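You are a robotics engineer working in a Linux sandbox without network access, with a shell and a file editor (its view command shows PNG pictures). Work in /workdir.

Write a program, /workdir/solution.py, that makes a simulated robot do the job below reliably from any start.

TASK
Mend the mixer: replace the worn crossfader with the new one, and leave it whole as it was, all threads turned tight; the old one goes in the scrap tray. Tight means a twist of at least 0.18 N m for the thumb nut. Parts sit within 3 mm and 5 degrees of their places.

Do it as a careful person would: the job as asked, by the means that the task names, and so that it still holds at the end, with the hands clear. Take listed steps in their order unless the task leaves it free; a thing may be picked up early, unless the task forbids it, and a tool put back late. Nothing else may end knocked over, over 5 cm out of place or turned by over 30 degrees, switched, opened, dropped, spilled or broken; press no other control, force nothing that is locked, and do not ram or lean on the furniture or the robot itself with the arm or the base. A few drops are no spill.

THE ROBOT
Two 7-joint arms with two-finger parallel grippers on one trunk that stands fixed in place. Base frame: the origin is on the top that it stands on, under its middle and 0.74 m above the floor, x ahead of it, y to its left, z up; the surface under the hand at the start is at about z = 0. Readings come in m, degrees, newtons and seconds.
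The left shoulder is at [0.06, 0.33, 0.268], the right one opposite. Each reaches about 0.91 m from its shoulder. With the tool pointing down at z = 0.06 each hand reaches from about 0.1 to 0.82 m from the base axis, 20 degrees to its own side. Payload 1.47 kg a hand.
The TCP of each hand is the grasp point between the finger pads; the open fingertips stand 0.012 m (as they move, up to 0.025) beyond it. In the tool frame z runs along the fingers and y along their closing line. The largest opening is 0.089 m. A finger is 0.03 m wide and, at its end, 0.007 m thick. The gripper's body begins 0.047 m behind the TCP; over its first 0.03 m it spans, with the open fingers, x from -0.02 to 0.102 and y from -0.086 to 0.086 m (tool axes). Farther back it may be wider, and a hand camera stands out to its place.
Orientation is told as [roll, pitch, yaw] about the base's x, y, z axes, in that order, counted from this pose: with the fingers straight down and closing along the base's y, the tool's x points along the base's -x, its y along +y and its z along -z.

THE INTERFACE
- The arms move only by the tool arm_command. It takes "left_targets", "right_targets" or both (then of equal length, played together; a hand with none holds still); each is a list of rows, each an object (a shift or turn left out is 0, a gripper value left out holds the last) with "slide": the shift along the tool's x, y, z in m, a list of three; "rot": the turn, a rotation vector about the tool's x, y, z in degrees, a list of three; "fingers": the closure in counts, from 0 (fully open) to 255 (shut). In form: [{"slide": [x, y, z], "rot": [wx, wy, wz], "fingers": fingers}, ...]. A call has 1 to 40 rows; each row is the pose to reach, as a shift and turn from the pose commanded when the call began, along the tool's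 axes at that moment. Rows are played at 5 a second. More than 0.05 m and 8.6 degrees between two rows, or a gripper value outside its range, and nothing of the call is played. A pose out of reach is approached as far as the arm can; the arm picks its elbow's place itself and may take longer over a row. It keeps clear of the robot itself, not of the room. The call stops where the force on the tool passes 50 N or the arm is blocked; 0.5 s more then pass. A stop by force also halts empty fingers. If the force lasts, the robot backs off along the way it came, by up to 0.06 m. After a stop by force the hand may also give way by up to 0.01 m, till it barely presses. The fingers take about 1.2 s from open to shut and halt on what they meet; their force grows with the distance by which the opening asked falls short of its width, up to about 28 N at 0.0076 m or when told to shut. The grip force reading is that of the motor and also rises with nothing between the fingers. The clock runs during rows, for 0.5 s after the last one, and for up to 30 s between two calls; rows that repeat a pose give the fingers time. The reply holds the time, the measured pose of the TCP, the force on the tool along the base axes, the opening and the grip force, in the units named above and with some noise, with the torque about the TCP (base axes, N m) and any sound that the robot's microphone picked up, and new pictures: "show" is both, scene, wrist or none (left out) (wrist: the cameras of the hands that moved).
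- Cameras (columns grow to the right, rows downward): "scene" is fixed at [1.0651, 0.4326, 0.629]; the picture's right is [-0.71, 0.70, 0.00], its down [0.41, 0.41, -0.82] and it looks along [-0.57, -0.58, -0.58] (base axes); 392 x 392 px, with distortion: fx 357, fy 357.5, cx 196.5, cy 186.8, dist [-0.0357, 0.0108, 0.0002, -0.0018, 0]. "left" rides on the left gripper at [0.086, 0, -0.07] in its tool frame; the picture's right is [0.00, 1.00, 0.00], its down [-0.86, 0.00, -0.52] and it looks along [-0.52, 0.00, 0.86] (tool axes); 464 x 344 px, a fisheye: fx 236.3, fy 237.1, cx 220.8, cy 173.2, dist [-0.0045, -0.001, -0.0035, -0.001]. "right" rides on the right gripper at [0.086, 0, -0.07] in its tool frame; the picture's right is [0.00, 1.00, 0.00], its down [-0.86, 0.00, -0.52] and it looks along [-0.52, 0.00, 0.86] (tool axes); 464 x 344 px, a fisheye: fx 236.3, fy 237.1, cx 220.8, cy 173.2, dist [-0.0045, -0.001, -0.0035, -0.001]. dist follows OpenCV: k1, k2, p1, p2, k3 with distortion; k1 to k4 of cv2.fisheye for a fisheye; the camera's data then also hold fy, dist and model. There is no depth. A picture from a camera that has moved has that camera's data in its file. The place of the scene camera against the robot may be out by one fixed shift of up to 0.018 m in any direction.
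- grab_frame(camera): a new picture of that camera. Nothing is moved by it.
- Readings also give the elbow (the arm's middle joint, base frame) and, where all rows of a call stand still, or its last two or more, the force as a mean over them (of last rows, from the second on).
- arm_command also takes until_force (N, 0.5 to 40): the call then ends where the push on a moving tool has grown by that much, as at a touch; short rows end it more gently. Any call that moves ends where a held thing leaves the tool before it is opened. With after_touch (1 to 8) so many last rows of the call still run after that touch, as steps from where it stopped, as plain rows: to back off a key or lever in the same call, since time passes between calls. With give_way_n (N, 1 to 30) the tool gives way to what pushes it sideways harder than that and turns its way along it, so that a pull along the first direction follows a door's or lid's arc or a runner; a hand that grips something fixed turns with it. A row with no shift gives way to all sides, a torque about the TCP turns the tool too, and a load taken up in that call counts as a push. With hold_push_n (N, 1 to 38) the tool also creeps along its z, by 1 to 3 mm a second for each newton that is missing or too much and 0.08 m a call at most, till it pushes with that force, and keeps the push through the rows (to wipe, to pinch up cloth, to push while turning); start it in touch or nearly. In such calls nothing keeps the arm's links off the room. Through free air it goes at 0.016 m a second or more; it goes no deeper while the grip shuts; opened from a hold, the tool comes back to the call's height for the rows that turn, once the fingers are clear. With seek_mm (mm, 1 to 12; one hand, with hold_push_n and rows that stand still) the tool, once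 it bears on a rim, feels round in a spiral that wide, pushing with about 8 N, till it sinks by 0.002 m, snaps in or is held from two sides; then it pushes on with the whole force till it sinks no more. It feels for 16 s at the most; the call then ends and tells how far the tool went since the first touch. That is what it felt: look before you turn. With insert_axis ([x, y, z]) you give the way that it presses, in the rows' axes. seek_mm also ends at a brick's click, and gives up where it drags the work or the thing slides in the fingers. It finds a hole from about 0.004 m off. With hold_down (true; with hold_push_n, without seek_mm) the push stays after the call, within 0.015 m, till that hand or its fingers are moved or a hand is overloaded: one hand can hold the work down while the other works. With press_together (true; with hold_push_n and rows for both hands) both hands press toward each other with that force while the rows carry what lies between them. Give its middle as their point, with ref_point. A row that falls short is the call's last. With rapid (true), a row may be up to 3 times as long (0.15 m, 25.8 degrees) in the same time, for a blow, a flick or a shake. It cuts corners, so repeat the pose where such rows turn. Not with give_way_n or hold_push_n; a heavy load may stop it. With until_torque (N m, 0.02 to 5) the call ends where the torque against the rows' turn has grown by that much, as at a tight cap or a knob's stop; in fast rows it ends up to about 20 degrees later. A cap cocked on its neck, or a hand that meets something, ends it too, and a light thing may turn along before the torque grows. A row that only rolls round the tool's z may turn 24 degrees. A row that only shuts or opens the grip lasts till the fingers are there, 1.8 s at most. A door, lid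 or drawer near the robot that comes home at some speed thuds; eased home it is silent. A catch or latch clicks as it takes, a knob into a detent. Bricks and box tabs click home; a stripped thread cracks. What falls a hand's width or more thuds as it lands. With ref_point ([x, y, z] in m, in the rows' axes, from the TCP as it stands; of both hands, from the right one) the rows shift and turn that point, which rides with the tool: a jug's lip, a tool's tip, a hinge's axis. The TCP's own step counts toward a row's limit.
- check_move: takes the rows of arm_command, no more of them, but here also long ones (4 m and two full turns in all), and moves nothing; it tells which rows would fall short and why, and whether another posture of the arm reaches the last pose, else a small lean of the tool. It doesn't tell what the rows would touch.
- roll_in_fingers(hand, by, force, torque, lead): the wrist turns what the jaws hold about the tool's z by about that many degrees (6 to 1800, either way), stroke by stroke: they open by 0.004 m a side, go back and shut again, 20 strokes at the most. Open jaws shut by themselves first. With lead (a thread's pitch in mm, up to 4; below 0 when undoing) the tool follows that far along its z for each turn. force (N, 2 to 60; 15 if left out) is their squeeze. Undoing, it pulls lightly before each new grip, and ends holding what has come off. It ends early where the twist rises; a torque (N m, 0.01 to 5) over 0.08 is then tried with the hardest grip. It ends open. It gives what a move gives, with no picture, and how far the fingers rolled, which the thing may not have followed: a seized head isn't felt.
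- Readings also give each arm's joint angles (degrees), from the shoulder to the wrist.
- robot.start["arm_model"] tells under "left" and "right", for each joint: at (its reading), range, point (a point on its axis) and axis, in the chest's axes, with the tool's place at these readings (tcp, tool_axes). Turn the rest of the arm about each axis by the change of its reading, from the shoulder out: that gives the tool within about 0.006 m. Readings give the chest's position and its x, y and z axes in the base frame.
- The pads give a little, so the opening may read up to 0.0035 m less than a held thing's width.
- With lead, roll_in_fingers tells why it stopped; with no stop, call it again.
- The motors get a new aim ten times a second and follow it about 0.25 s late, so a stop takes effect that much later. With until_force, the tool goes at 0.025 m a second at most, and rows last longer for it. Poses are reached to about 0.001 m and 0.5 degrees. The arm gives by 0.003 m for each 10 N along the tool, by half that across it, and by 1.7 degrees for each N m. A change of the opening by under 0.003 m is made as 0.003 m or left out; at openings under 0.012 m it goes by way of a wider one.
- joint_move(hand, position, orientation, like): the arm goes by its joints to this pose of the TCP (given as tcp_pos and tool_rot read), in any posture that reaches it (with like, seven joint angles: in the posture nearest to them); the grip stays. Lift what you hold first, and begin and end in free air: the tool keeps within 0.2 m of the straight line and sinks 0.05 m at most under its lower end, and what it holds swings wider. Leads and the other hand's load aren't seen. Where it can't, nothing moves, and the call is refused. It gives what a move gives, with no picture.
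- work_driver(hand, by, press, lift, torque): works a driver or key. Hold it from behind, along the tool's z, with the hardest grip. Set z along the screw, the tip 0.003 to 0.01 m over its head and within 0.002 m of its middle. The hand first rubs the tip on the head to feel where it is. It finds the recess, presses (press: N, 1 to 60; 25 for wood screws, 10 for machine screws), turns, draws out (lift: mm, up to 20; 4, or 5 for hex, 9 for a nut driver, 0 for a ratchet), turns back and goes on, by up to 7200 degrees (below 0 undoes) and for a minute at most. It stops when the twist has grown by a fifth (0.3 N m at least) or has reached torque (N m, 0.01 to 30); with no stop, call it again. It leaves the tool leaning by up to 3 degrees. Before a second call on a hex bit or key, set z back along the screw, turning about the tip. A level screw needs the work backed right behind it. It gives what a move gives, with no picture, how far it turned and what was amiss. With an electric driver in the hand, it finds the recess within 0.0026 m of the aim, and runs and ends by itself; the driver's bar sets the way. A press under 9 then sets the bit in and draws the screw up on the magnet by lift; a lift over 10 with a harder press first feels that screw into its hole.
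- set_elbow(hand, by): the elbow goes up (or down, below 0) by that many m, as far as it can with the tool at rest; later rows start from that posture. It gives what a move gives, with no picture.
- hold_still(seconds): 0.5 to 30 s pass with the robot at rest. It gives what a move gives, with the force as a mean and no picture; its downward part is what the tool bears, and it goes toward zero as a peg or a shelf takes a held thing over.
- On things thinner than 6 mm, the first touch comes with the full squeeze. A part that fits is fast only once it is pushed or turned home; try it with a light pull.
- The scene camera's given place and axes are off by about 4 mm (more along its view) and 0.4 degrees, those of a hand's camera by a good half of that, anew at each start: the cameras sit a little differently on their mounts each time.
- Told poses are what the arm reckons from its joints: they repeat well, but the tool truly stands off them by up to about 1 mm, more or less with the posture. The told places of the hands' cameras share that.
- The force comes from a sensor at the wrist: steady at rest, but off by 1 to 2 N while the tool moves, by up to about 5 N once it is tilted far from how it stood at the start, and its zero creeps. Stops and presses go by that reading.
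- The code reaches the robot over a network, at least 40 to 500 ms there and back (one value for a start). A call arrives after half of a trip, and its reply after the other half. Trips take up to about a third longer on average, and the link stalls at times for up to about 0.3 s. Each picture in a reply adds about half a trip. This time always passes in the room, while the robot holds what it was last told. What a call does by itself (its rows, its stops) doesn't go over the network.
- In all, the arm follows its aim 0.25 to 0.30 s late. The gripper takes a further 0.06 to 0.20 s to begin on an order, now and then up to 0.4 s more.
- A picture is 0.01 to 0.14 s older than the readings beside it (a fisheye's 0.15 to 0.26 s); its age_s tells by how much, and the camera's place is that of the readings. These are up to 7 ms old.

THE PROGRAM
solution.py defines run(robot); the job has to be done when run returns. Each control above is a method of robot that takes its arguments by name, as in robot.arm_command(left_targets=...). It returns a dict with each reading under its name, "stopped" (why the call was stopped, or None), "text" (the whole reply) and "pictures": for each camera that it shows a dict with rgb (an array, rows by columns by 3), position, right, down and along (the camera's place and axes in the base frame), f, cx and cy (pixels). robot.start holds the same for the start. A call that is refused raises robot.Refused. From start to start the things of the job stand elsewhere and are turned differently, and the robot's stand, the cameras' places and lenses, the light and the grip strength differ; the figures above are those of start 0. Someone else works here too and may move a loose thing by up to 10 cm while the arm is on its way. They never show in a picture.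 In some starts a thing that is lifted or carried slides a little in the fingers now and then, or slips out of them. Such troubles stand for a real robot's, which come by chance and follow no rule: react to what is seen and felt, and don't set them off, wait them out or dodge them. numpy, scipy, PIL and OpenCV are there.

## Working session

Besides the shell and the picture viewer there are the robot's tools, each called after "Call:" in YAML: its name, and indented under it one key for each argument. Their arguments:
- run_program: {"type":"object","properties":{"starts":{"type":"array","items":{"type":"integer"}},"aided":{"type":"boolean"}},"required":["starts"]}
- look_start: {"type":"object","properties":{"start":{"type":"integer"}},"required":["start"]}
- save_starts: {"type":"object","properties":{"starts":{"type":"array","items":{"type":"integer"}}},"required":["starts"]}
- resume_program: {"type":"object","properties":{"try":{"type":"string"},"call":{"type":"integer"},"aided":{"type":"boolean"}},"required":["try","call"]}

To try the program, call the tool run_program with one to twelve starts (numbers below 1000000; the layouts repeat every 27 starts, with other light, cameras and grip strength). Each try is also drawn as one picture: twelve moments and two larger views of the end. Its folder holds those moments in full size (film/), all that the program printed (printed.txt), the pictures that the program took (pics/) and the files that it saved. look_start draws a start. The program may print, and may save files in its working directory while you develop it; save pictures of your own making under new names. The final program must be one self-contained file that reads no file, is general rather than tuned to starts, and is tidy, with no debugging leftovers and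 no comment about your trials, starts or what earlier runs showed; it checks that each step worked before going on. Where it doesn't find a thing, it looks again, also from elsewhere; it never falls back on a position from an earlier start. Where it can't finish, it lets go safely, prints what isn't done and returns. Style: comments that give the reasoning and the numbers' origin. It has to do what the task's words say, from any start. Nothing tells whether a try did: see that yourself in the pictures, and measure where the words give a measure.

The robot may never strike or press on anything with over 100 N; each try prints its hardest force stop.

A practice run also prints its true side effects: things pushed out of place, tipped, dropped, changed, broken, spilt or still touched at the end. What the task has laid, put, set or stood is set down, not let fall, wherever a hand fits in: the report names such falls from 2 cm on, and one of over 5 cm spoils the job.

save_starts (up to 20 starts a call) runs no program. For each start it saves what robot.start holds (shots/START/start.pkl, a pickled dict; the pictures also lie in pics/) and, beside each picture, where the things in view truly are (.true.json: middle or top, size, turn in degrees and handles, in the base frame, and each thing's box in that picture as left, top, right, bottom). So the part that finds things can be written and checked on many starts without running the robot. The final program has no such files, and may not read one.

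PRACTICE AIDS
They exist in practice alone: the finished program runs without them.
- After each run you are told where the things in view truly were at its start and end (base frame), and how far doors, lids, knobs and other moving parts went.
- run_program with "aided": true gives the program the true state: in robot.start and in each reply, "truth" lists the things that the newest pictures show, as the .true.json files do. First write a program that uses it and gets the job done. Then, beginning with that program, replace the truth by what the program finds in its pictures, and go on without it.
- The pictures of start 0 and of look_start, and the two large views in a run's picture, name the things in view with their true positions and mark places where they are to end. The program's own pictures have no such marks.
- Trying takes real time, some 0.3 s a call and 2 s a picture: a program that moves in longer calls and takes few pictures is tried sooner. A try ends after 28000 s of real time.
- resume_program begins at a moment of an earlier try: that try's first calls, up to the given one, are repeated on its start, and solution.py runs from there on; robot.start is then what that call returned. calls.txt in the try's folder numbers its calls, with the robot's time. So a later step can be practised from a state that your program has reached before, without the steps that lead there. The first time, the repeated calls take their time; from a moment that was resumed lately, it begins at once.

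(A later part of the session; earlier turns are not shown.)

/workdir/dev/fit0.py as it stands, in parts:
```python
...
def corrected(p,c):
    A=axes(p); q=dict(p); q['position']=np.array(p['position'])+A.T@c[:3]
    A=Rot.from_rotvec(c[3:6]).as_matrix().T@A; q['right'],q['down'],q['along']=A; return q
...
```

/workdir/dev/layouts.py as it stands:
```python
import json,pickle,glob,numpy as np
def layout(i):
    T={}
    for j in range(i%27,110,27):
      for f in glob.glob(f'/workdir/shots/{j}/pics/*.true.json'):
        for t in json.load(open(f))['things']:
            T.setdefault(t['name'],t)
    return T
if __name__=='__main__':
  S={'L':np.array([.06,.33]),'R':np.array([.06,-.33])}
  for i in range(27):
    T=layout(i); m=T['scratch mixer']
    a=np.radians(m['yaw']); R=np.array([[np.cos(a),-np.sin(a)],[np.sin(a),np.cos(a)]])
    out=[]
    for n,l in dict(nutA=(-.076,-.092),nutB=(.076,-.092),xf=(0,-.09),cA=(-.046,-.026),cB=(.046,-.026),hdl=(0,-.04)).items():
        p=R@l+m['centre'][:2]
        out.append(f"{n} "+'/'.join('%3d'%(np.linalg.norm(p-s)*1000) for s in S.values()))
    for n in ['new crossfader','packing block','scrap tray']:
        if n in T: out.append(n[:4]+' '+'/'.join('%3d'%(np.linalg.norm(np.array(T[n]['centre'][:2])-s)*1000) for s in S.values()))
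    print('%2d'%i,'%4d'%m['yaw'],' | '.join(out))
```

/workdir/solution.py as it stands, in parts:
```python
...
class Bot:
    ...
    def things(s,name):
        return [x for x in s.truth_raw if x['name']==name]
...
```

View /workdir/v/a.png

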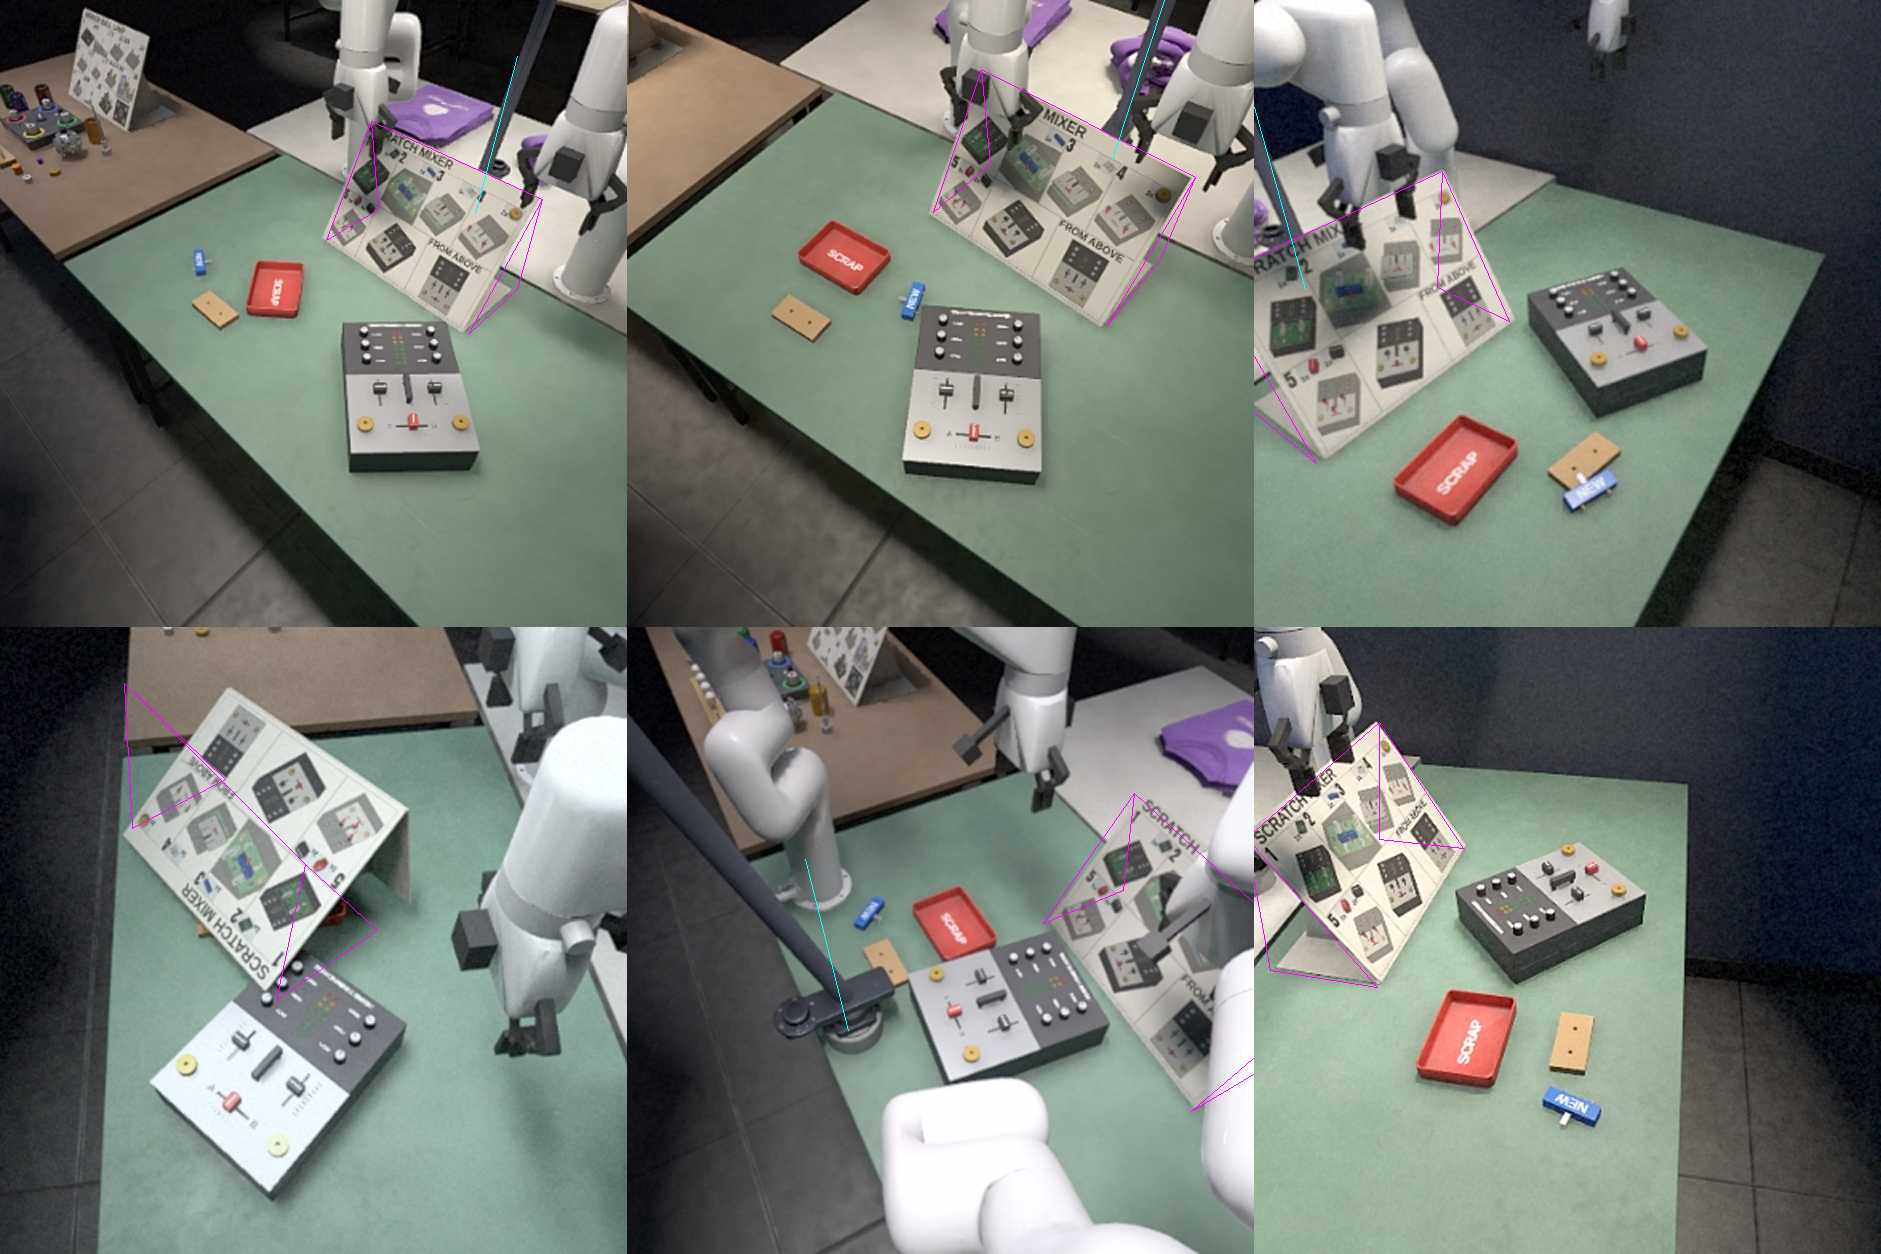

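```bash
mkdir -p /workdir/dev/src; cd /workdir/dev/src; cat > a_geometry.py <<'E'
"""Replace the worn crossfader of the scratch mixer.

The order is the leaflet's: caps, thumb nuts and plate come off, the worn fader goes
into the scrap tray, the new one goes in, then plate, nuts and caps go back on.

Every thing is looked at just before it is handled, and every grasp and path is checked
against a model of the scene made of boxes. Fits are found by touch. A step that goes
wrong raises Trouble and is begun again from what the cameras then show.

Lengths are mm, angles degrees, forces N, torques N m. A pose is a 4 x 4 matrix.
"""
from functools import cached_property, lru_cache
from itertools import product

import cv2
import numpy as np
from scipy.spatial.transform import Rotation


class Trouble(Exception):
    """A step did not go as meant; it may be tried again."""


class GiveUp(Exception):
    """The job cannot be finished."""


# ------------------------------------------------------------------------ geometry

X, Y, Z = np.eye(3)
norm = np.linalg.norm


def unit(v):
    return v / max(norm(v), 1e-9)


def pose(place=(0, 0, 0), axes=np.eye(3)):
    T = np.eye(4)
    T[:3, :3], T[:3, 3] = axes, place
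    return T


def turn(axis, degrees=1.0):
    return pose(axes=cv2.Rodrigues(np.radians(degrees * np.asarray(axis, float)))[0])


def at(x, y, z=0, yaw=0):
    return pose((x, y, z)) @ turn(Z, yaw)


def inv(T):
    return pose(-T[:3, :3].T @ T[:3, 3], T[:3, :3].T)


def apply(T, points):
    return np.asarray(points) @ T[:3, :3].T + T[:3, 3]


def rotvec(T):
    return Rotation.from_matrix(T[:3, :3]).as_rotvec(degrees=True)


def yaw_of(T):
    return np.degrees(np.arctan2(T[1, 0], T[0, 0]))


def angle(u, v):
    return np.degrees(np.arccos(np.clip(unit(u) @ unit(v), -1, 1)))


def apart(A, B):
    return norm(A[:3, 3] - B[:3, 3])


def raised(T, by):
    return pose(Z * by) @ T


def backed(T, by):
    """A tool pose drawn back along its fingers."""
    return T @ pose(Z * -by)


def ramp(values, zero, one):
    return np.clip((values - zero) / (one - zero), 0, 1)


class Shape:
    """Boxes, each wrapped in a pad, and balls that cover their surfaces."""

    def __init__(self, frames=(), halves=(), pads=(), balls=()):
        self.frames = np.reshape(frames, (-1, 4, 4))  # these map the world into each box
        self.halves = np.reshape(halves, (-1, 3))
        self.pads = np.asarray(pads, float)
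        self.balls = np.reshape(balls, (-1, 4))  # x, y, z, radius

    def __add__(self, other):
        return Shape(*(np.concatenate([getattr(self, name), getattr(other, name)])
                       for name in ('frames', 'halves', 'pads', 'balls')))

    def moved(self, T):
        balls = self.balls.copy()
        balls[:, :3] = apply(T, balls[:, :3])
        return Shape(self.frames @ inv(T), self.halves, self.pads, balls)

    def local(self, points):
        return self.frames[:, :3, :3] @ points.T + self.frames[:, :3, 3:]

    def depth(self, points):
        """Each point's distance from the shape, below 0 inside it."""
        q = np.abs(self.local(points)) - self.halves[..., None]
        d = np.sqrt((np.maximum(q, 0) ** 2).sum(1)) + np.minimum(q.max(1), 0)
        return (d - self.pads[:, None]).min(0, initial=1e3)

    def gap(self, other):
        return (other.depth(self.balls[:, :3]) - self.balls[:, 3]).min(initial=1e3)

    def bottom(self):
        return (self.balls[:, 2] - self.balls[:, 3]).min()

    def top(self):
        return (self.balls[:, 2] + self.balls[:, 3]).max()

    def hides(self, eye, points, grow=0):
        """Which points lie behind the shape as seen from the eye (a point on it does not)."""
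        hidden = np.zeros(len(points), bool)
        end = 1 - 2 / norm(points - eye, axis=1)
        for frame, half in zip(self.frames, self.halves + self.pads[:, None] + grow):
            start = apply(frame, eye)
            if np.any(np.abs(start) > half):
                way = apply(frame, points) - start + 1e-9
                a, b = (-half - start) / way, (half - start) / way
                hidden |= (np.maximum(np.minimum(a, b).max(1), 0)
                           < np.minimum(np.maximum(a, b).min(1), end))
        return hidden


def box(xs, ys, zs, pad=0, spacing=16):
    low, high = np.sort([xs, ys, zs], axis=1).T
    ticks = [np.linspace(a, b, int(np.ceil((b - a) / spacing)) + 1) for a, b in zip(low, high)]
    points = np.array(list(product(*ticks)))
    points = points[((points == low) | (points == high)).any(1)]
    return Shape(pose(-(low + high) / 2), (high - low) / 2, [pad],
                 np.c_[points, np.full(len(points), pad)])


def block(centre, size, **options):
    return box(*[(c - s / 2, c + s / 2) for c, s in zip(centre, size)], **options)


def rod(a, b, radius):
    a, b = np.asarray(a, float), np.asarray(b, float)
    z = unit(b - a)
    x = np.eye(3)[np.argmin(np.abs(z))]
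    x = unit(x - z * (x @ z))
    y = z[[1, 2, 0]] * x[[2, 0, 1]] - z[[2, 0, 1]] * x[[1, 2, 0]]
    points = np.linspace(a, b, int(2 * norm(b - a) / radius) + 2)
    return Shape(inv(pose((a + b) / 2, np.c_[x, y, z])), (0, 0, norm(b - a) / 2), [radius],
                 np.c_[points, np.full(len(points), radius)])


def union(shapes):
    return sum(shapes, Shape())
E
cat > b_robot_model.py <<'E'


# ------------------------------------------------------------------ the robot's body

SHOULDER = {'left': np.array([60, 330, 268.0]), 'right': np.array([60, -330, 268.0])}
DOWN = np.diag([-1.0, 1, -1, 1])  # the tool's axes at roll, pitch, yaw = 0
CAMERA = np.array([86, 0, -70.0])  # the hand camera in the tool frame
OPEN = 88.7
# Link lengths, from robot.start["arm_model"].
UPPER_ARM, FOREARM, WRIST_OFFSET, WRIST_TO_TCP = 297.7, 351.2, 76, 247
REACH = 632  # shoulder to wrist; 649 is the straight arm, which follows poorly
SPIN = 140  # the last joint turns further, but then the arm swings its elbow out


def tip_length(opening):
    """How far the fingertips stand beyond the TCP: they swing forward as they close."""
    return np.interp(opening, [0, 12, 23, 33, 47, 68, OPEN],
                     [24.8, 25.6, 25.8, 25.2, 23.8, 19.9, 12.8])


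@lru_cache(None)
def gripper_shape(opening):
    """The hand in its tool frame. All but the fingers' ends carry a pad for safety."""
    tip, y = tip_length(opening), opening / 2
    knuckle = max(58, y + 38)
    parts = [box((-20, 20), (-knuckle, knuckle), (-50, -85), pad=4, spacing=22),
             box((-12, 12), (-22, 22), (-80, -140), pad=30, spacing=30),
             box((70, 102), (-17, 17), (-52, -88), pad=5, spacing=20),
             box((30, 80), (-12, 12), (-85, -125), pad=8, spacing=25),
             rod(Z * -150, Z * -WRIST_TO_TCP, 50)]
    for side in (-1, 1):
        parts += [box((-15, 15), (side * y, side * (y + 7)), (tip, tip - 20), spacing=7.5),
                  box((-15, 15), (side * y, side * (y + 14)), (tip - 20, tip - 40), spacing=10),
                  box((-15, 15), (side * (y + 4), side * (y + 28)), (tip - 42, -50), pad=3)]
    return union(parts)


class Posture:
    """The elbow-up posture that the arm takes for a tool pose."""

    def __init__(self, side, T):
        self.T, self.shoulder, z = T, SHOULDER[side], T[:3, 2]
        self.flange = T[:3, 3] - WRIST_TO_TCP * z
        back = self.shoulder - self.flange
        for _ in range(4):  # the wrist's offset points back along the forearm
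            offset = unit(back - z * (back @ z))
            self.wrist = self.flange + WRIST_OFFSET * offset
            self.stretch = norm(self.wrist - self.shoulder)
            line = (self.wrist - self.shoulder) / self.stretch
            up = unit(Z - line * line[2])
            along = (UPPER_ARM ** 2 + self.stretch ** 2 - FOREARM ** 2) / (2 * self.stretch)
            self.elbow = (self.shoulder + along * line
                          + np.sqrt(max(UPPER_ARM ** 2 - along ** 2, 0)) * up)
            forearm = unit(self.elbow - self.wrist)
            # The forearm's axis passes the elbow 77.5 mm to the outside.
            back = 0.975 * forearm + 0.221 * unit(up - forearm * (up @ forearm))
        self.spin = np.degrees(np.arctan2(-back @ T[:3, 1], -back @ T[:3, 0]))
        self.bend = angle(-back, z)  # near 0 the wrist is singular

    def possible(self, slack=0):
        return (220 < self.stretch < REACH + slack and abs(self.spin) < SPIN + 2 * slack
                and 22 - slack < self.bend < 150)

    def effort(self):
        """A cost that favours an upright tool, a bent arm and a centred last joint."""
        return (angle(self.T[:3, 2], -Z) + max(self.stretch - 600, 0) / 5
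                + (self.spin / 50) ** 2)

    def shape(self, opening):
        return (gripper_shape(round(opening)).moved(self.T) + rod(self.flange, self.wrist, 50)
                + rod(self.wrist, self.elbow, 52) + rod(self.elbow, self.shoulder, 56))


def tool_axes(yaw, tilt=0):
    """Fingers down, then tilted about their closing line; a tilt above 0 lifts the camera."""
    return turn(Z, yaw) @ turn(Y, tilt) @ DOWN


# The arms' columns, and the pole with its clamp that stands between them.
STAND = union([rod(s * (1, 1, 0), s * (1, 1, 0.7), 65) for s in SHOULDER.values()]
              + [rod((0, 0, 0), (-130, 0, 700), 30), box((-90, 60), (-35, 35), (0, 70), pad=5)])
E
cat > c_vision.py <<'E'


# -------------------------------------------------------------------------- pictures

def table_tint(rgb):
    """The table's colour as log ratios red / green and blue / green: the white balance."""
    f = cv2.GaussianBlur(rgb.astype(np.float32), (0, 0), 1.5) + 4
    tints = np.log(f[..., ::2] / f[..., 1:2])[f[..., 1] > 50]
    tint = np.array([-0.2, -0.17])  # the usual grey green
    for radius in (0.2, 0.12, 0.08):
        near = tints[norm(tints - tint, axis=1) < radius]
        if len(near) > 500:
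            tint = np.median(near, axis=0)
    return tint


class View:
    """One picture, where it was taken from, and what of the robot stood in its way."""

    def __init__(self, picture, mount, tint, screen):
        u, _, v = np.linalg.svd(np.transpose([picture[k] for k in ('right', 'down', 'along')]))
        self.T = pose(np.multiply(picture['position'], 1000), u @ v) @ mount
        self.rgb, self.tint, self.screen = picture['rgb'], tint, screen
        self.focal = np.array([picture['f'], picture['fy']])
        self.centre = np.array([picture['cx'], picture['cy']])
        self.dist, self.fisheye = picture['dist'], picture['model'] == 'fisheye'

    def project(self, points):
        x, y, z = apply(inv(self.T), points).T
        k = self.dist
        if self.fisheye:
            r = np.hypot(x, y) + 1e-9
            t = np.arctan2(r, z)
            scale = t * np.polyval([k[3], k[2], k[1], k[0], 1], t * t) / r
        else:
            z = np.maximum(z, 1)
            scale = np.polyval([k[4], k[1], k[0], 1], np.minimum((x * x + y * y) / z ** 2, 2)) / z
        return np.c_[x, y] * scale[:, None] * self.focal + self.centre

    def sees(self, points, things=Shape()):
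        uv, eye = self.project(points), self.T[:3, 3]
        seen = ((uv > 3) & (uv < np.subtract(self.rgb.shape[1::-1], 4))).all(1)
        if self.fisheye:  # the lens leaves the picture's corners black
            seen &= norm((uv - self.centre) / self.focal, axis=1) < 1.03
        inside = points[seen]
        seen[seen] = ~(self.screen.hides(eye, inside, grow=2) | things.hides(eye, inside))
        return seen

    def sample(self, channel, uv):
        uv = uv.astype(np.float32)
        return cv2.remap(self.channels[channel], uv[..., 0], uv[..., 1], cv2.INTER_LINEAR,
                         borderMode=cv2.BORDER_REPLICATE)

    def read(self, channel, points):
        return self.sample(channel, self.project(points)[None])[0]

    @cached_property
    def channels(self):
        """How much each pixel looks like each material, from 0 to 1, and its brightness.

        Colours are log ratios against the table's, so that light and shade drop out.
        In (warm, cool): grey is (0.23, 0.16), paper (0.27, 0.05), wood (0.5, -0.2),
        brass (0.5, -0.8), red (1.3, 0.1) and blue (-0.5, 0.8).
        """
        f = cv2.GaussianBlur(self.rgb.astype(np.float32), (0, 0), 0.7) + 4
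        warm, cool = np.moveaxis(np.log(f[..., ::2] / f[..., 1:2]) - self.tint, 2, 0)
        warm, cool, grey = warm.astype(np.float32), cool.astype(np.float32), f.mean(2)
        table = ramp(np.hypot(warm, cool), 0.2, 0.11)
        lit = grey[(table > 0.5) & (grey > 40)]
        level = float(np.median(lit)) if len(lit) > 500 else 110.0
        shade = np.log(grey / level + 0.1) - 0.1
        table *= ramp(shade, -1.5, -1.1)
        plain = ramp(np.hypot(warm - 0.23, cool - 0.13), 0.22, 0.12)
        coloured = ramp(shade, -1.9, -1.5)  # in the black, colour is only noise
        around = cv2.morphologyEx(shade, cv2.MORPH_CLOSE, np.ones((45, 45), np.uint8))
        return {
            'shade': shade,
            'table': table,
            'light': plain * ramp(shade, -0.25, 0.1),
            'dark': (1 - table) * ramp(shade, 0, -0.3),
            'paper': ramp(np.hypot(warm - 0.27, cool - 0.04), 0.2, 0.1) * ramp(shade, -0.7, -0.3),
            'red': ramp(warm + cool, 0.45, 0.95) * ramp(warm, 0.4, 0.7) * coloured,
            'brass': ramp(-cool, 0.05, 0.5) * ramp(warm, 0.05, 0.25) * coloured,
            'brown': ramp(warm - cool, 0.25, 0.55) * ramp(warm, 1.05, 0.85) * coloured,
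            'blue': ramp(cool - warm, 0.15, 0.6) * coloured,
            'black': np.maximum(ramp(around - shade, 0.35, 0.95), plain),
        }


def plan_view(views, channels, xs, ys, z, things):
    """Maps of the plane at height z: +1 for each view that shows the material, -1 if not."""
    points = np.stack(np.broadcast_arrays(xs[:, None], ys[None], z), -1).reshape(-1, 3)
    maps = {channel: np.zeros((len(xs), len(ys)), np.float32) for channel in channels}
    for view in views:
        seen = view.sees(points, things).reshape(len(xs), len(ys))
        uv = view.project(points).reshape(len(xs), len(ys), 2)
        for channel in channels:
            maps[channel] += seen * (2 * view.sample(channel, uv) - 1)
    return maps


def sweep(views, pattern, centre, radius, step, yaws, floor=0, things=Shape(), count=4):
    """The places on a level where a pattern fits the views best, as (score, pose).

    A pattern is a list of (material, height, points, weight): a weight above 0 wants
    that material at those points, one below 0 wants anything else.
    """
    n = int(radius / step)
    rim = int(max(norm(points, axis=1).max() for _, _, points, _ in pattern) / step) + 1
    xs, ys = (c + step * np.arange(-n - rim, n + rim + 1) for c in centre[:2])
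    maps = {z: plan_view(views, {c for c, h, _, _ in pattern if h == z}, xs, ys, floor + z, things)
            for z in {z for _, z, _, _ in pattern}}
    scores = np.zeros((len(yaws), 2 * n + 1, 2 * n + 1), np.float32)
    for score, yaw in zip(scores, yaws):
        for channel, z, points, weight in pattern:
            votes = maps[z][channel] * (weight / len(points))
            for i, j in np.rint(points @ turn(Z, -yaw)[:2, :2] / step).astype(int) + rim:
                score += votes[i:i + 2 * n + 1, j:j + 2 * n + 1]
    best, found = scores.max(0) / sum(abs(weight) for *_, weight in pattern), []
    for _ in range(count):
        i, j = np.unravel_index(best.argmax(), best.shape)
        found.append((best[i, j], at(xs[rim + i], ys[rim + j], floor, yaws[scores[:, i, j].argmax()])))
        best[max(i - rim // 2, 0):i + rim // 2 + 1, max(j - rim // 2, 0):j + rim // 2 + 1] = -9
    return found


def patch(xs, ys, step):
    """Points that fill a rectangle."""
    return np.array(list(product(*(np.linspace(a, b, int((b - a) / step) + 1) for a, b in (xs, ys)))))


def corners(x, y, length, width):
    return [(x + i * length / 2, y + j * width / 2) for i, j in ((-1, -1), (1, -1), (1, 1), (-1, 1))]


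def circle(x, y, radius, sides=12, start=0):
    a = np.radians(start + np.arange(sides) * 360 / sides)
    return np.c_[x + radius * np.cos(a), y + radius * np.sin(a)]


def edges(polygon, z=None, step=5, skip=()):
    """Points along a polygon's sides, each with its side's direction (n x 6).

    Counterclockwise from the camera, it is brighter within than without.
    """
    polygon = np.array(polygon, float) if z is None else np.c_[polygon, np.full(len(polygon), z)]
    found = []
    for i, (a, b) in enumerate(zip(polygon, np.roll(polygon, -1, axis=0))):
        n = max(int(norm(b - a) / step), 1)
        if i not in skip:
            found += [np.r_[a + (b - a) * (k + 0.5) / n, unit(b - a)] for k in range(n)]
    return np.array(found)


def border(length, width, step, y=0):
    return edges(corners(0, y, length, width), 0, step)[:, :2]


def find_steps(view, channel, points, ways, radius):
    """Looks across each projected edge point for the channel's step, within radius pixels."""
    uv = view.project(points)
    along = view.project(points + 0.1 * ways) - uv
    along /= norm(along, axis=1, keepdims=True) + 1e-9
    out = along[:, ::-1] * (-1, 1)
    offsets = np.arange(-radius - 1.5, radius + 1.6, 0.5)
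    line = uv[:, None] + offsets[:, None] * out[:, None]
    profile = sum(view.sample(channel, line + k * along[:, None]) for k in (-1, 0, 1)) / 3
    if channel == 'shade':  # a blurred edge lies halfway in brightness, not in its log
        profile = np.exp(profile - profile.max(1, keepdims=True))
    steps, offsets = profile[:, :-4] - profile[:, 4:], offsets[2:-2]
    k = np.argmax(steps[:, 1:-1] * np.exp(-0.5 * (offsets[1:-1] / radius) ** 2), axis=1) + 1
    a, b, c = (steps[np.arange(len(k)), k + i] for i in (-1, 0, 1))
    offset = offsets[k] + 0.25 * np.clip((a - c) / np.minimum(a - 2 * b + c, -1e-6), -1, 1)
    return uv + out * offset[:, None], out, (b >= a) & (b >= c) & (b > 0.13)


LEVEL = (6, 6, 0, 0, 0, 4)  # how far a thing that stands level may be off: mm and degrees
MOUNT = (2.5, 2.5, 3, 0.25, 0.25, 0.25)  # the same for a hand's camera, from the task's text


def fit(views, outline, T, channel='shade', spread=LEVEL, things=lambda T: Shape(),
        radii=(8, 6, 4, 2.5, 2, 2), mount=False):
    """Moves a model until its edges lie on those in the views.

    outline(view, T) gives the model's edges in its own frame. With mount, the views'
    common camera is corrected too. Returns the pose, the share of the visible edge
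    points that match, their number, and the camera's correction.
    """
    def moved(v):
        return pose(v[:3]) @ turn(v[3:])

    def errors(v):
        for view, told in zip(views, cameras):
            view.T = told @ moved(v[6:])
        model = pose(v[:3]) @ T @ pose(axes=(inv(T) @ turn(v[3:6]) @ T)[:3, :3])
        return model, np.concatenate([((view.project(apply(model, own)) - uv) * out).sum(1)
                                      for view, own, uv, out in matches] + [np.zeros(0)])

    cameras, matches, visible = [view.T for view in views], [], 0
    scale = np.r_[spread, np.multiply(MOUNT, mount)]
    free, v = np.flatnonzero(scale), np.zeros(12)
    model, error = errors(v)
    for radius in radii:
        matches, visible, around = [], 0, things(model)
        for view in views:
            own = outline(view, model)
            own = own[view.sees(apply(model, own[:, :3]), around)]
            if len(own):
                uv, out, good = find_steps(view, channel, apply(model, own[:, :3]),
                                           own[:, 3:] @ model[:3, :3].T, radius)
                matches.append((view, own[good, :3], uv[good], out[good]))
                visible += len(own)
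        for _ in range(3):  # Gauss-Newton; wrong matches weigh little, and spread is a prior
            error = errors(v)[1]
            slope = np.transpose([errors(v + 0.01 * scale * np.eye(12)[i])[1] - error
                                  for i in free]) / 0.01
            weighted = slope.T / (1 + (3 * error / radius) ** 2)
            v[free] -= scale[free] * np.linalg.solve(weighted @ slope + np.eye(len(free)),
                                                     weighted @ error + v[free] / scale[free])
        model, error = errors(v)
    matched = int((np.abs(error) < 1).sum())
    return model, matched / max(visible, 1), matched, moved(v[6:])
E
cat > d_things.py <<'E'


# ------------------------------------------------------------------------ the things
# Sizes were measured in calibrated pictures. The mixer's frame has its origin on the table
# under its middle; x runs along the crossfader and y towards the knobs.

KNOBS = [(x, y) for x in (-62, 62) for y in (39.4, 70.3, 101.2)]
STUDS = [(-76, -92), (76, -92)]
CHANNELS = [(-46, -26), (46, -26)]
SOCKET = (0, -90)
BOARD, PANEL, DECK = 46, 74, 75  # heights of the circuit board, the knobs' panel, the plate
PLATE_SEAT = at(0, -62, DECK - 1.5)

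MIXER = union(
    [box((-100, 100), (-135, 135), (0, BOARD), spacing=30),
     box((-100, 100), (11, 135), (BOARD, PANEL), spacing=30),
     box((-100, 100), (-135, -131), (BOARD, 72), spacing=30)]
    + [box((x, 0.96 * x), (-135, 11), (BOARD, 72), spacing=30) for x in (-100, 100)]
    + [block((x, y, 82), (13, 13, 16)) for x, y in KNOBS]
    + [block((x, y, 59), (15, 17, 26)) + block((x, y, 77), (5, 5, 11)) for x, y in STUDS]
    + [block((x, y, 57), (15.5, 64, 23)) + block((x, y, 78), (2, 8, 18)) for x, y in CHANNELS]
    + [block((x, SOCKET[1], 53), (6, 26, 14)) for x in (-40, 40)])

PLATE_EDGES = np.vstack(
    [edges(corners(0, 0, 200, 146), 1.5), edges(corners(0, -28, 52, 4)[::-1], 1.5, 4)]
    + [edges(corners(x, y + 62, 4, 52)[::-1], 1.5, 4) for x, y in CHANNELS])
KNOB_EDGES = np.vstack([edges(circle(x, y, 6, 8), 90) for x, y in KNOBS])
CLOSED_EDGES = np.vstack([KNOB_EDGES, PLATE_EDGES + np.r_[PLATE_SEAT[:3, 3], 0, 0, 0]])
OPEN_EDGES = np.vstack(
    [KNOB_EDGES, edges([(-96, 5), (96, 5), (96, -131), (-96, -131)], 72, skip=[0])]
    + [edges(circle(x, y, 8.8, 6, 30), 72, 4) for x, y in STUDS]
    + [edges(corners(x, y, 15.5, 64), 68.5, 4) for x, y in CHANNELS])

PANEL_PATTERN = [('dark', 75, patch((-90, 90), (20, 125), 22), 2),
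                 ('light', 90, np.array(KNOBS), 0.6),
                 ('table', 75, patch((-92, 92), (20, 128), 36), -1),
                 ('light', 75, border(224, 294, 30), -1),
                 ('table', 40, border(290, 360, 40), 0.7)]
CLOSED_PATTERN = PANEL_PATTERN + [('light', 75, patch((-92, 92), (-127, 3), 20), 3)]
OPEN_PATTERN = PANEL_PATTERN + [
    ('light', 70, patch((-50, -42), (-52, 0), 8), 0.7), ('light', 70, patch((42, 50), (-52, 0), 8), 0.7),
    ('brass', 70, np.array(STUDS), 0.5), ('dark', 70, border(194, 264, 25), 1.5)]

TRAY = union([box((-75, 75), (-55, 55), (0, 4), spacing=30)]
             + [box((x, x), (-55, 55), (0, 28), pad=3, spacing=30) for x in (-73, 73)]
             + [box((-75, 75), (y, y), (0, 28), pad=3, spacing=30) for y in (-53, 53)])
TRAY_FLOOR = 4
TRAY_PATTERN = [('red', 30, border(140, 100, 14), 2), ('red', 30, border(110, 70, 18), 1),
                ('red', 30, border(168, 128, 16), -2)]
BLOCK = box((-50, 50), (-25, 25), (0, 12), pad=2, spacing=30)
BLOCK_PATTERN = [('brown', 14, patch((-44, 44), (-19, 19), 11), 3),
                 ('brown', 14, border(118, 68, 14), -2), ('table', 0, border(140, 90, 20), 1)]
# The leaflet is a sheet of 420 x 297 that leans back by 27 degrees on a prop.
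LEAFLET = (box((-210, 210), (0, 4), (0, 297), pad=12, spacing=60).moved(at(0, -96) @ turn(X, -27))
           + box((-210, 210), (0, 96), (0, 170), pad=12, spacing=60))
LEAFLET_PATTERN = [('table', 0, patch((-200, 200), (-112, -112), 25), 1),
                   ('table', 0, patch((-200, 200), (-150, -150), 25), 0.5)]
for height in (10, 70, 130, 190, 250):
    sheet = (height * 0.51 - 96,) * 2
    LEAFLET_PATTERN += [('paper', height, patch((-200, 200), sheet, 25), 0.5),
                        ('table', height, patch((-200, 200), sheet, 40), -0.3),
                        ('paper', height, patch((-228, 228), sheet, 456), -0.3)]
E
cat > ../build.sh <<'E'
#!/bin/bash
# build.sh [harness files...] : concatenates the modules into solution.py (and dev/sol.py for offline use)
cd /workdir; cat dev/src/[a-z]_*.py > dev/sol.py; cat dev/sol.py "$@" > solution.py
E
chmod +x ../build.sh; cd /workdir; cat dev/src/[a-z]_*.py > dev/sol.py
cat > dev/off.py <<'E'
import sys,pickle,glob,json,time; sys.path.insert(0,'/workdir/dev')
from sol import *
from layouts import layout
def save(ims,out='/workdir/v/a.png',cols=2):
    h=max(i.shape[0] for i in ims); w=max(i.shape[1] for i in ims)
    W=np.zeros((h*((len(ims)+cols-1)//cols),w*cols,3),np.uint8)
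    for k,i in enumerate(ims):
        if i.ndim==2: i=np.dstack([np.uint8(255*np.clip(i,0,1))]*3)
        W[(k//cols)*h:(k//cols)*h+i.shape[0],(k%cols)*w:(k%cols)*w+i.shape[1]]=i
    cv2.imwrite(out,W[...,::-1])
def logs(run): return {e['tag']:e for e in pickle.load(open(f'/workdir/runs/{run}_start0/log.pkl','rb'))}
def tool(r,h): return pose(np.multiply(r[h+'_tcp_pos'],1000),Rotation.from_euler('xyz',r[h+'_tool_rot'],degrees=True).as_matrix())@DOWN
def screen(r): return union(Posture(h,tool(r,h)).shape(r[h+'_gripper_width']*1000) for h in SHOULDER)
def start_views(s):
    st=pickle.load(open(f'/workdir/shots/{s}/start.pkl','rb'))
    return st,[View(p,np.eye(4),table_tint(p['rgb']),screen(st)) for p in st['pictures'].values()]
def tpose(t): return at(*np.multiply(t['centre'][:2],1000),0,t['yaw'])
def big(v,sc=2,g=.7): return cv2.resize((255*(v.rgb/255.)**g).astype(np.uint8),None,fx=sc,fy=sc,interpolation=cv2.INTER_CUBIC)
def dots(im,v,P,sc=2,col=(255,0,255),r=18):
    for u,w in v.project(np.array(P)):
        if abs(u)<2000 and abs(w)<2000: cv2.circle(im,(int((u+.5)*sc*16-8),int((w+.5)*sc*16-8)),r,col,-1,cv2.LINE_AA,4)
    return im
STARTS=sorted(int(d.split('/')[-1]) for d in glob.glob('/workdir/shots/*'))
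def wrap(a,m=360): return (a+m/2)%m-m/2
E
cat > v/t1.py <<'E'
import sys; sys.path.insert(0,'dev')
from off import *
for s in STARTS:
    st,V=start_views(s); T=layout(s); t0=time.time(); out=[]
    def rep(name,found,sym=360):
        if name not in T: out.append(f'{name[-6:]} ?({found[0][0]:.2f})'); return
        t=tpose(T[name]); f=found[0][1]
        out.append(f'{name[-6:]} {norm(f[:2,3]-t[:2,3]):3.0f} {wrap(yaw_of(f)-yaw_of(t),sym):4.0f} ({found[0][0]:.2f} {found[1][0]:.2f})')
    m=sweep(V,CLOSED_PATTERN,(500,0),600,8,np.arange(0,360,5)); rep('scratch mixer',m)
    th=MIXER.moved(m[0][1])
    l=sweep(V,LEAFLET_PATTERN,(500,0),600,10,np.arange(0,360,4)); rep('leaflet',l)
    rep('scrap tray',sweep(V,TRAY_PATTERN,(500,0),600,6,np.arange(0,180,6)),180)
    rep('packing block',sweep(V,BLOCK_PATTERN,(500,0),600,6,np.arange(0,180,10)),180)
    print(s,' | '.join(out),'%.1fs'%(time.time()-t0),'elb',*[round(norm(Posture(h,tool(st,h)).elbow-np.multiply(st[h+'_elbow'],1000))) for h in SHOULDER],flush=True)
E
python3 v/t1.py
```

```text
0  mixer   6   -4 (1.17 0.57) | eaflet  22    1 (1.65 1.10) | p tray   4    6 (1.33 0.65) |  block   9    0 (2.04 0.96) 2.7s elb 31 69
1  mixer   8   -1 (1.44 0.65) | eaflet  19    4 (1.76 1.20) | p tray   4    1 (2.00 0.56) |  block ?(2.41) 2.9s elb 159 13
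2  mixer   5    1 (1.22 0.61) | eaflet  16    3 (1.37 0.97) | p tray   2    2 (1.69 0.63) |  block   2    0 (1.99 1.03) 2.7s elb 130 132
3  mixer   1    3 (1.58 0.49) | eaflet  13   -1 (1.62 0.94) | p tray   8    0 (2.57 0.95) |  block ?(2.20) 2.8s elb 63 31
4  mixer   8   -4 (1.26 0.71) | eaflet   4    1 (1.96 1.18) | p tray   9    0 (1.98 0.88) |  block ?(1.85) 2.6s elb 81 41
5  mixer  11   -4 (1.24 0.52) | eaflet   5    3 (1.20 0.95) | p tray   7    0 (1.43 0.51) |  block ?(1.79) 2.5s elb 59 6
6  mixer   9    0 (1.57 0.75) | eaflet  14   -1 (1.89 1.21) | p tray  12    3 (2.06 0.82) |  block ?(2.11) 2.7s elb 58 39
7  mixer   7   -1 (1.52 0.57) | eaflet  15    1 (1.92 1.09) | p tray   8    0 (2.05 0.76) |  block ?(2.16) 2.7s elb 6 139
8  mixer   3   -1 (1.44 0.63) | eaflet   4   -1 (1.38 1.17) | p tray   6    0 (1.60 0.52) |  block ?(2.31) 2.7s elb 10 58
9  mixer   7   -2 (1.41 0.76) | eaflet  12   -2 (1.56 1.04) | p tray  11    0 (2.36 0.99) |  block  10    0 (2.33 1.07) 2.7s elb 112 74
10  mixer   9    0 (1.35 0.80) | eaflet   6   -1 (2.05 1.17) | p tray  11    0 (1.95 0.85) |  block ?(2.49) 3.0s elb 35 121
11  mixer   3   -2 (1.48 0.59) | eaflet  15    0 (1.43 1.06) | p tray   4    0 (1.55 0.44) |  block   4   -7 (1.61 0.70) 2.5s elb 4 24
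12  mixer   3   -2 (1.50 0.53) | eaflet   6   -1 (1.74 0.90) | p tray   2    0 (2.07 0.68) |  block   3    0 (2.05 0.82) 2.6s elb 65 86
13  mixer   4    1 (1.43 0.59) | eaflet  14    2 (1.82 1.21) | p tray   7    0 (2.36 1.21) |  block ?(2.21) 2.8s elb 114 2
14  mixer   5    2 (1.53 0.60) | eaflet   2    0 (1.82 1.13) | p tray   3   -2 (2.28 0.72) |  block ?(2.49) 2.7s elb 170 1
15  mixer   3    2 (1.25 0.60) | eaflet   7    2 (1.30 0.86) | p tray   8    0 (1.87 0.83) |  block   8    0 (2.38 1.28) 2.6s elb 62 162
16  mixer   8   -3 (1.43 0.56) | eaflet   1    0 (1.72 1.15) | p tray   6    0 (2.23 1.02) |  block   4    0 (2.04 1.02) 2.9s elb 112 15
17  mixer  12    2 (1.41 0.86) | eaflet 305  -69 (1.02 0.88) | p tray 537    0 (0.24 0.24) |  block 645  -90 (0.55 0.50) 2.7s elb 144 6
18  mixer   7    0 (1.33 0.62) | eaflet   9    2 (1.56 0.97) | p tray  10    2 (1.82 0.74) |  block ?(1.92) 2.6s elb 155 7
19  mixer   3    1 (1.33 0.48) | eaflet   7    0 (1.70 1.23) | p tray   3    0 (1.76 0.60) |  block ?(1.91) 2.8s elb 18 85
20  mixer  11    2 (1.41 0.54) | eaflet   3   -1 (1.72 1.15) | p tray   8    0 (2.66 1.02) |  block ?(2.78) 2.6s elb 28 59
21  mixer   6    2 (1.49 0.50) | eaflet   6   -1 (1.70 1.00) | p tray   2    2 (2.31 0.67) |  block   8    0 (2.55 1.14) 2.7s elb 69 98
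22  mixer   6    2 (1.63 0.63) | eaflet  16   -2 (1.86 1.10) | p tray   8    0 (2.47 0.99) |  block ?(2.16) 2.8s elb 68 59
23  mixer 536 -126 (0.38 0.37) | eaflet  24   -4 (1.07 0.66) | p tray   8    0 (1.49 0.84) |  block ?(1.68) 2.9s elb 135 2
24  mixer   3   -2 (1.31 0.64) | eaflet   7    0 (1.42 0.83) | p tray  12   -2 (1.67 0.67) |  block   4    0 (1.97 0.96) 2.5s elb 51 88
25  mixer 555  -88 (0.58 0.57) | eaflet   5   -1 (1.29 0.89) | p tray   4    0 (1.67 0.53) |  block 516  -90 (0.76 0.72) 2.9s elb 6 203
26  mixer   7   -1 (1.46 0.64) | eaflet   7   -1 (1.59 1.17) | p tray   6    1 (2.37 0.97) |  block ?(2.19) 2.8s elb 197 1
27  mixer   3    1 (1.58 0.52) | eaflet   4    1 (1.57 1.02) | p tray   4    0 (2.06 0.96) |  block   8    0 (2.76 1.41) 2.5s elb 26 123
38  mixer   3    3 (1.32 0.58) | eaflet   6    0 (1.55 1.03) | p tray  20    0 (1.87 0.75) |  block   4   -7 (1.83 0.93) 2.6s elb 36 29
44  mixer   5    2 (1.16 0.95) | eaflet  72   -5 (1.03 0.95) | p tray 463  -42 (0.23 0.22) |  block 715  -80 (0.42 0.39) 2.7s elb 64 1
52  mixer   5    2 (0.91 0.72) | eaflet   5   -1 (1.45 1.08) | p tray   3    6 (1.79 0.69) |  block   6    0 (0.96 0.42) 2.5s elb 6 167
71  mixer   5   -3 (1.41 0.87) | eaflet  47   -5 (0.92 0.88) | p tray 597  -30 (0.28 0.22) |  block 622  -90 (0.57 0.51) 2.7s elb 93 15
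79  mixer 396  -18 (0.78 0.66) | eaflet   5   -1 (1.85 0.94) | p tray  16    6 (1.22 0.48) |  block  10    0 (0.95 0.50) 2.5s elb 6 118
98  mixer   6    2 (1.42 0.58) | eaflet 310  -69 (0.87 0.85) | p tray 562   60 (0.22 0.22) |  block 583  -90 (0.59 0.54) 2.6s elb 89 25
```

```bash
cd /workdir; cat > v/t2.py <<'E'
import sys; sys.path.insert(0,'dev')
from off import *
ims=[]
for s in map(int,sys.argv[1:]):
    st,V=start_views(s); t=tpose(layout(s)['scratch mixer']); print(s,t[:2,3],[np.round(v.tint,2) for v in V])
    for v in V:
        P=apply(t,np.c_[patch((-100,100),(-135,135),20),np.full(154,75)]); seen=v.sees(P)
        im=dots(dots(big(v,1),v,P[seen],1) if seen.any() else big(v,1),v,P[~seen],1,(0,255,255)) if (~seen).any() else dots(big(v,1),v,P,1)
        c=v.channels; ims+= [im,np.uint8(255*np.dstack([c['light'],c['table'],c['dark']]))]
save(ims,cols=6 if len(ims)>12 else 4)
E
python3 v/t2.py 23 25 79; python3 -c "
from PIL import Image
i=Image.open('/workdir/v/a.png'); i.resize((i.width*2//3,i.height*2//3)).save('/workdir/v/a.png')"
```

```text
23 [580. 197.] [array([-0.29, -0.09], dtype=float32), array([-0.25, -0.11], dtype=float32), array([-0.1, -0. ], dtype=float32)]
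25 [ 231. -105.] [array([-0.22, -0.11], dtype=float32), array([-0.24, -0.14], dtype=float32), array([-0.22, -0.14], dtype=float32)]
79 [ 231. -105.] [array([-0.19, -0.16], dtype=float32), array([-0.19, -0.19], dtype=float32), array([-0.19, -0.17], dtype=float32)]
```

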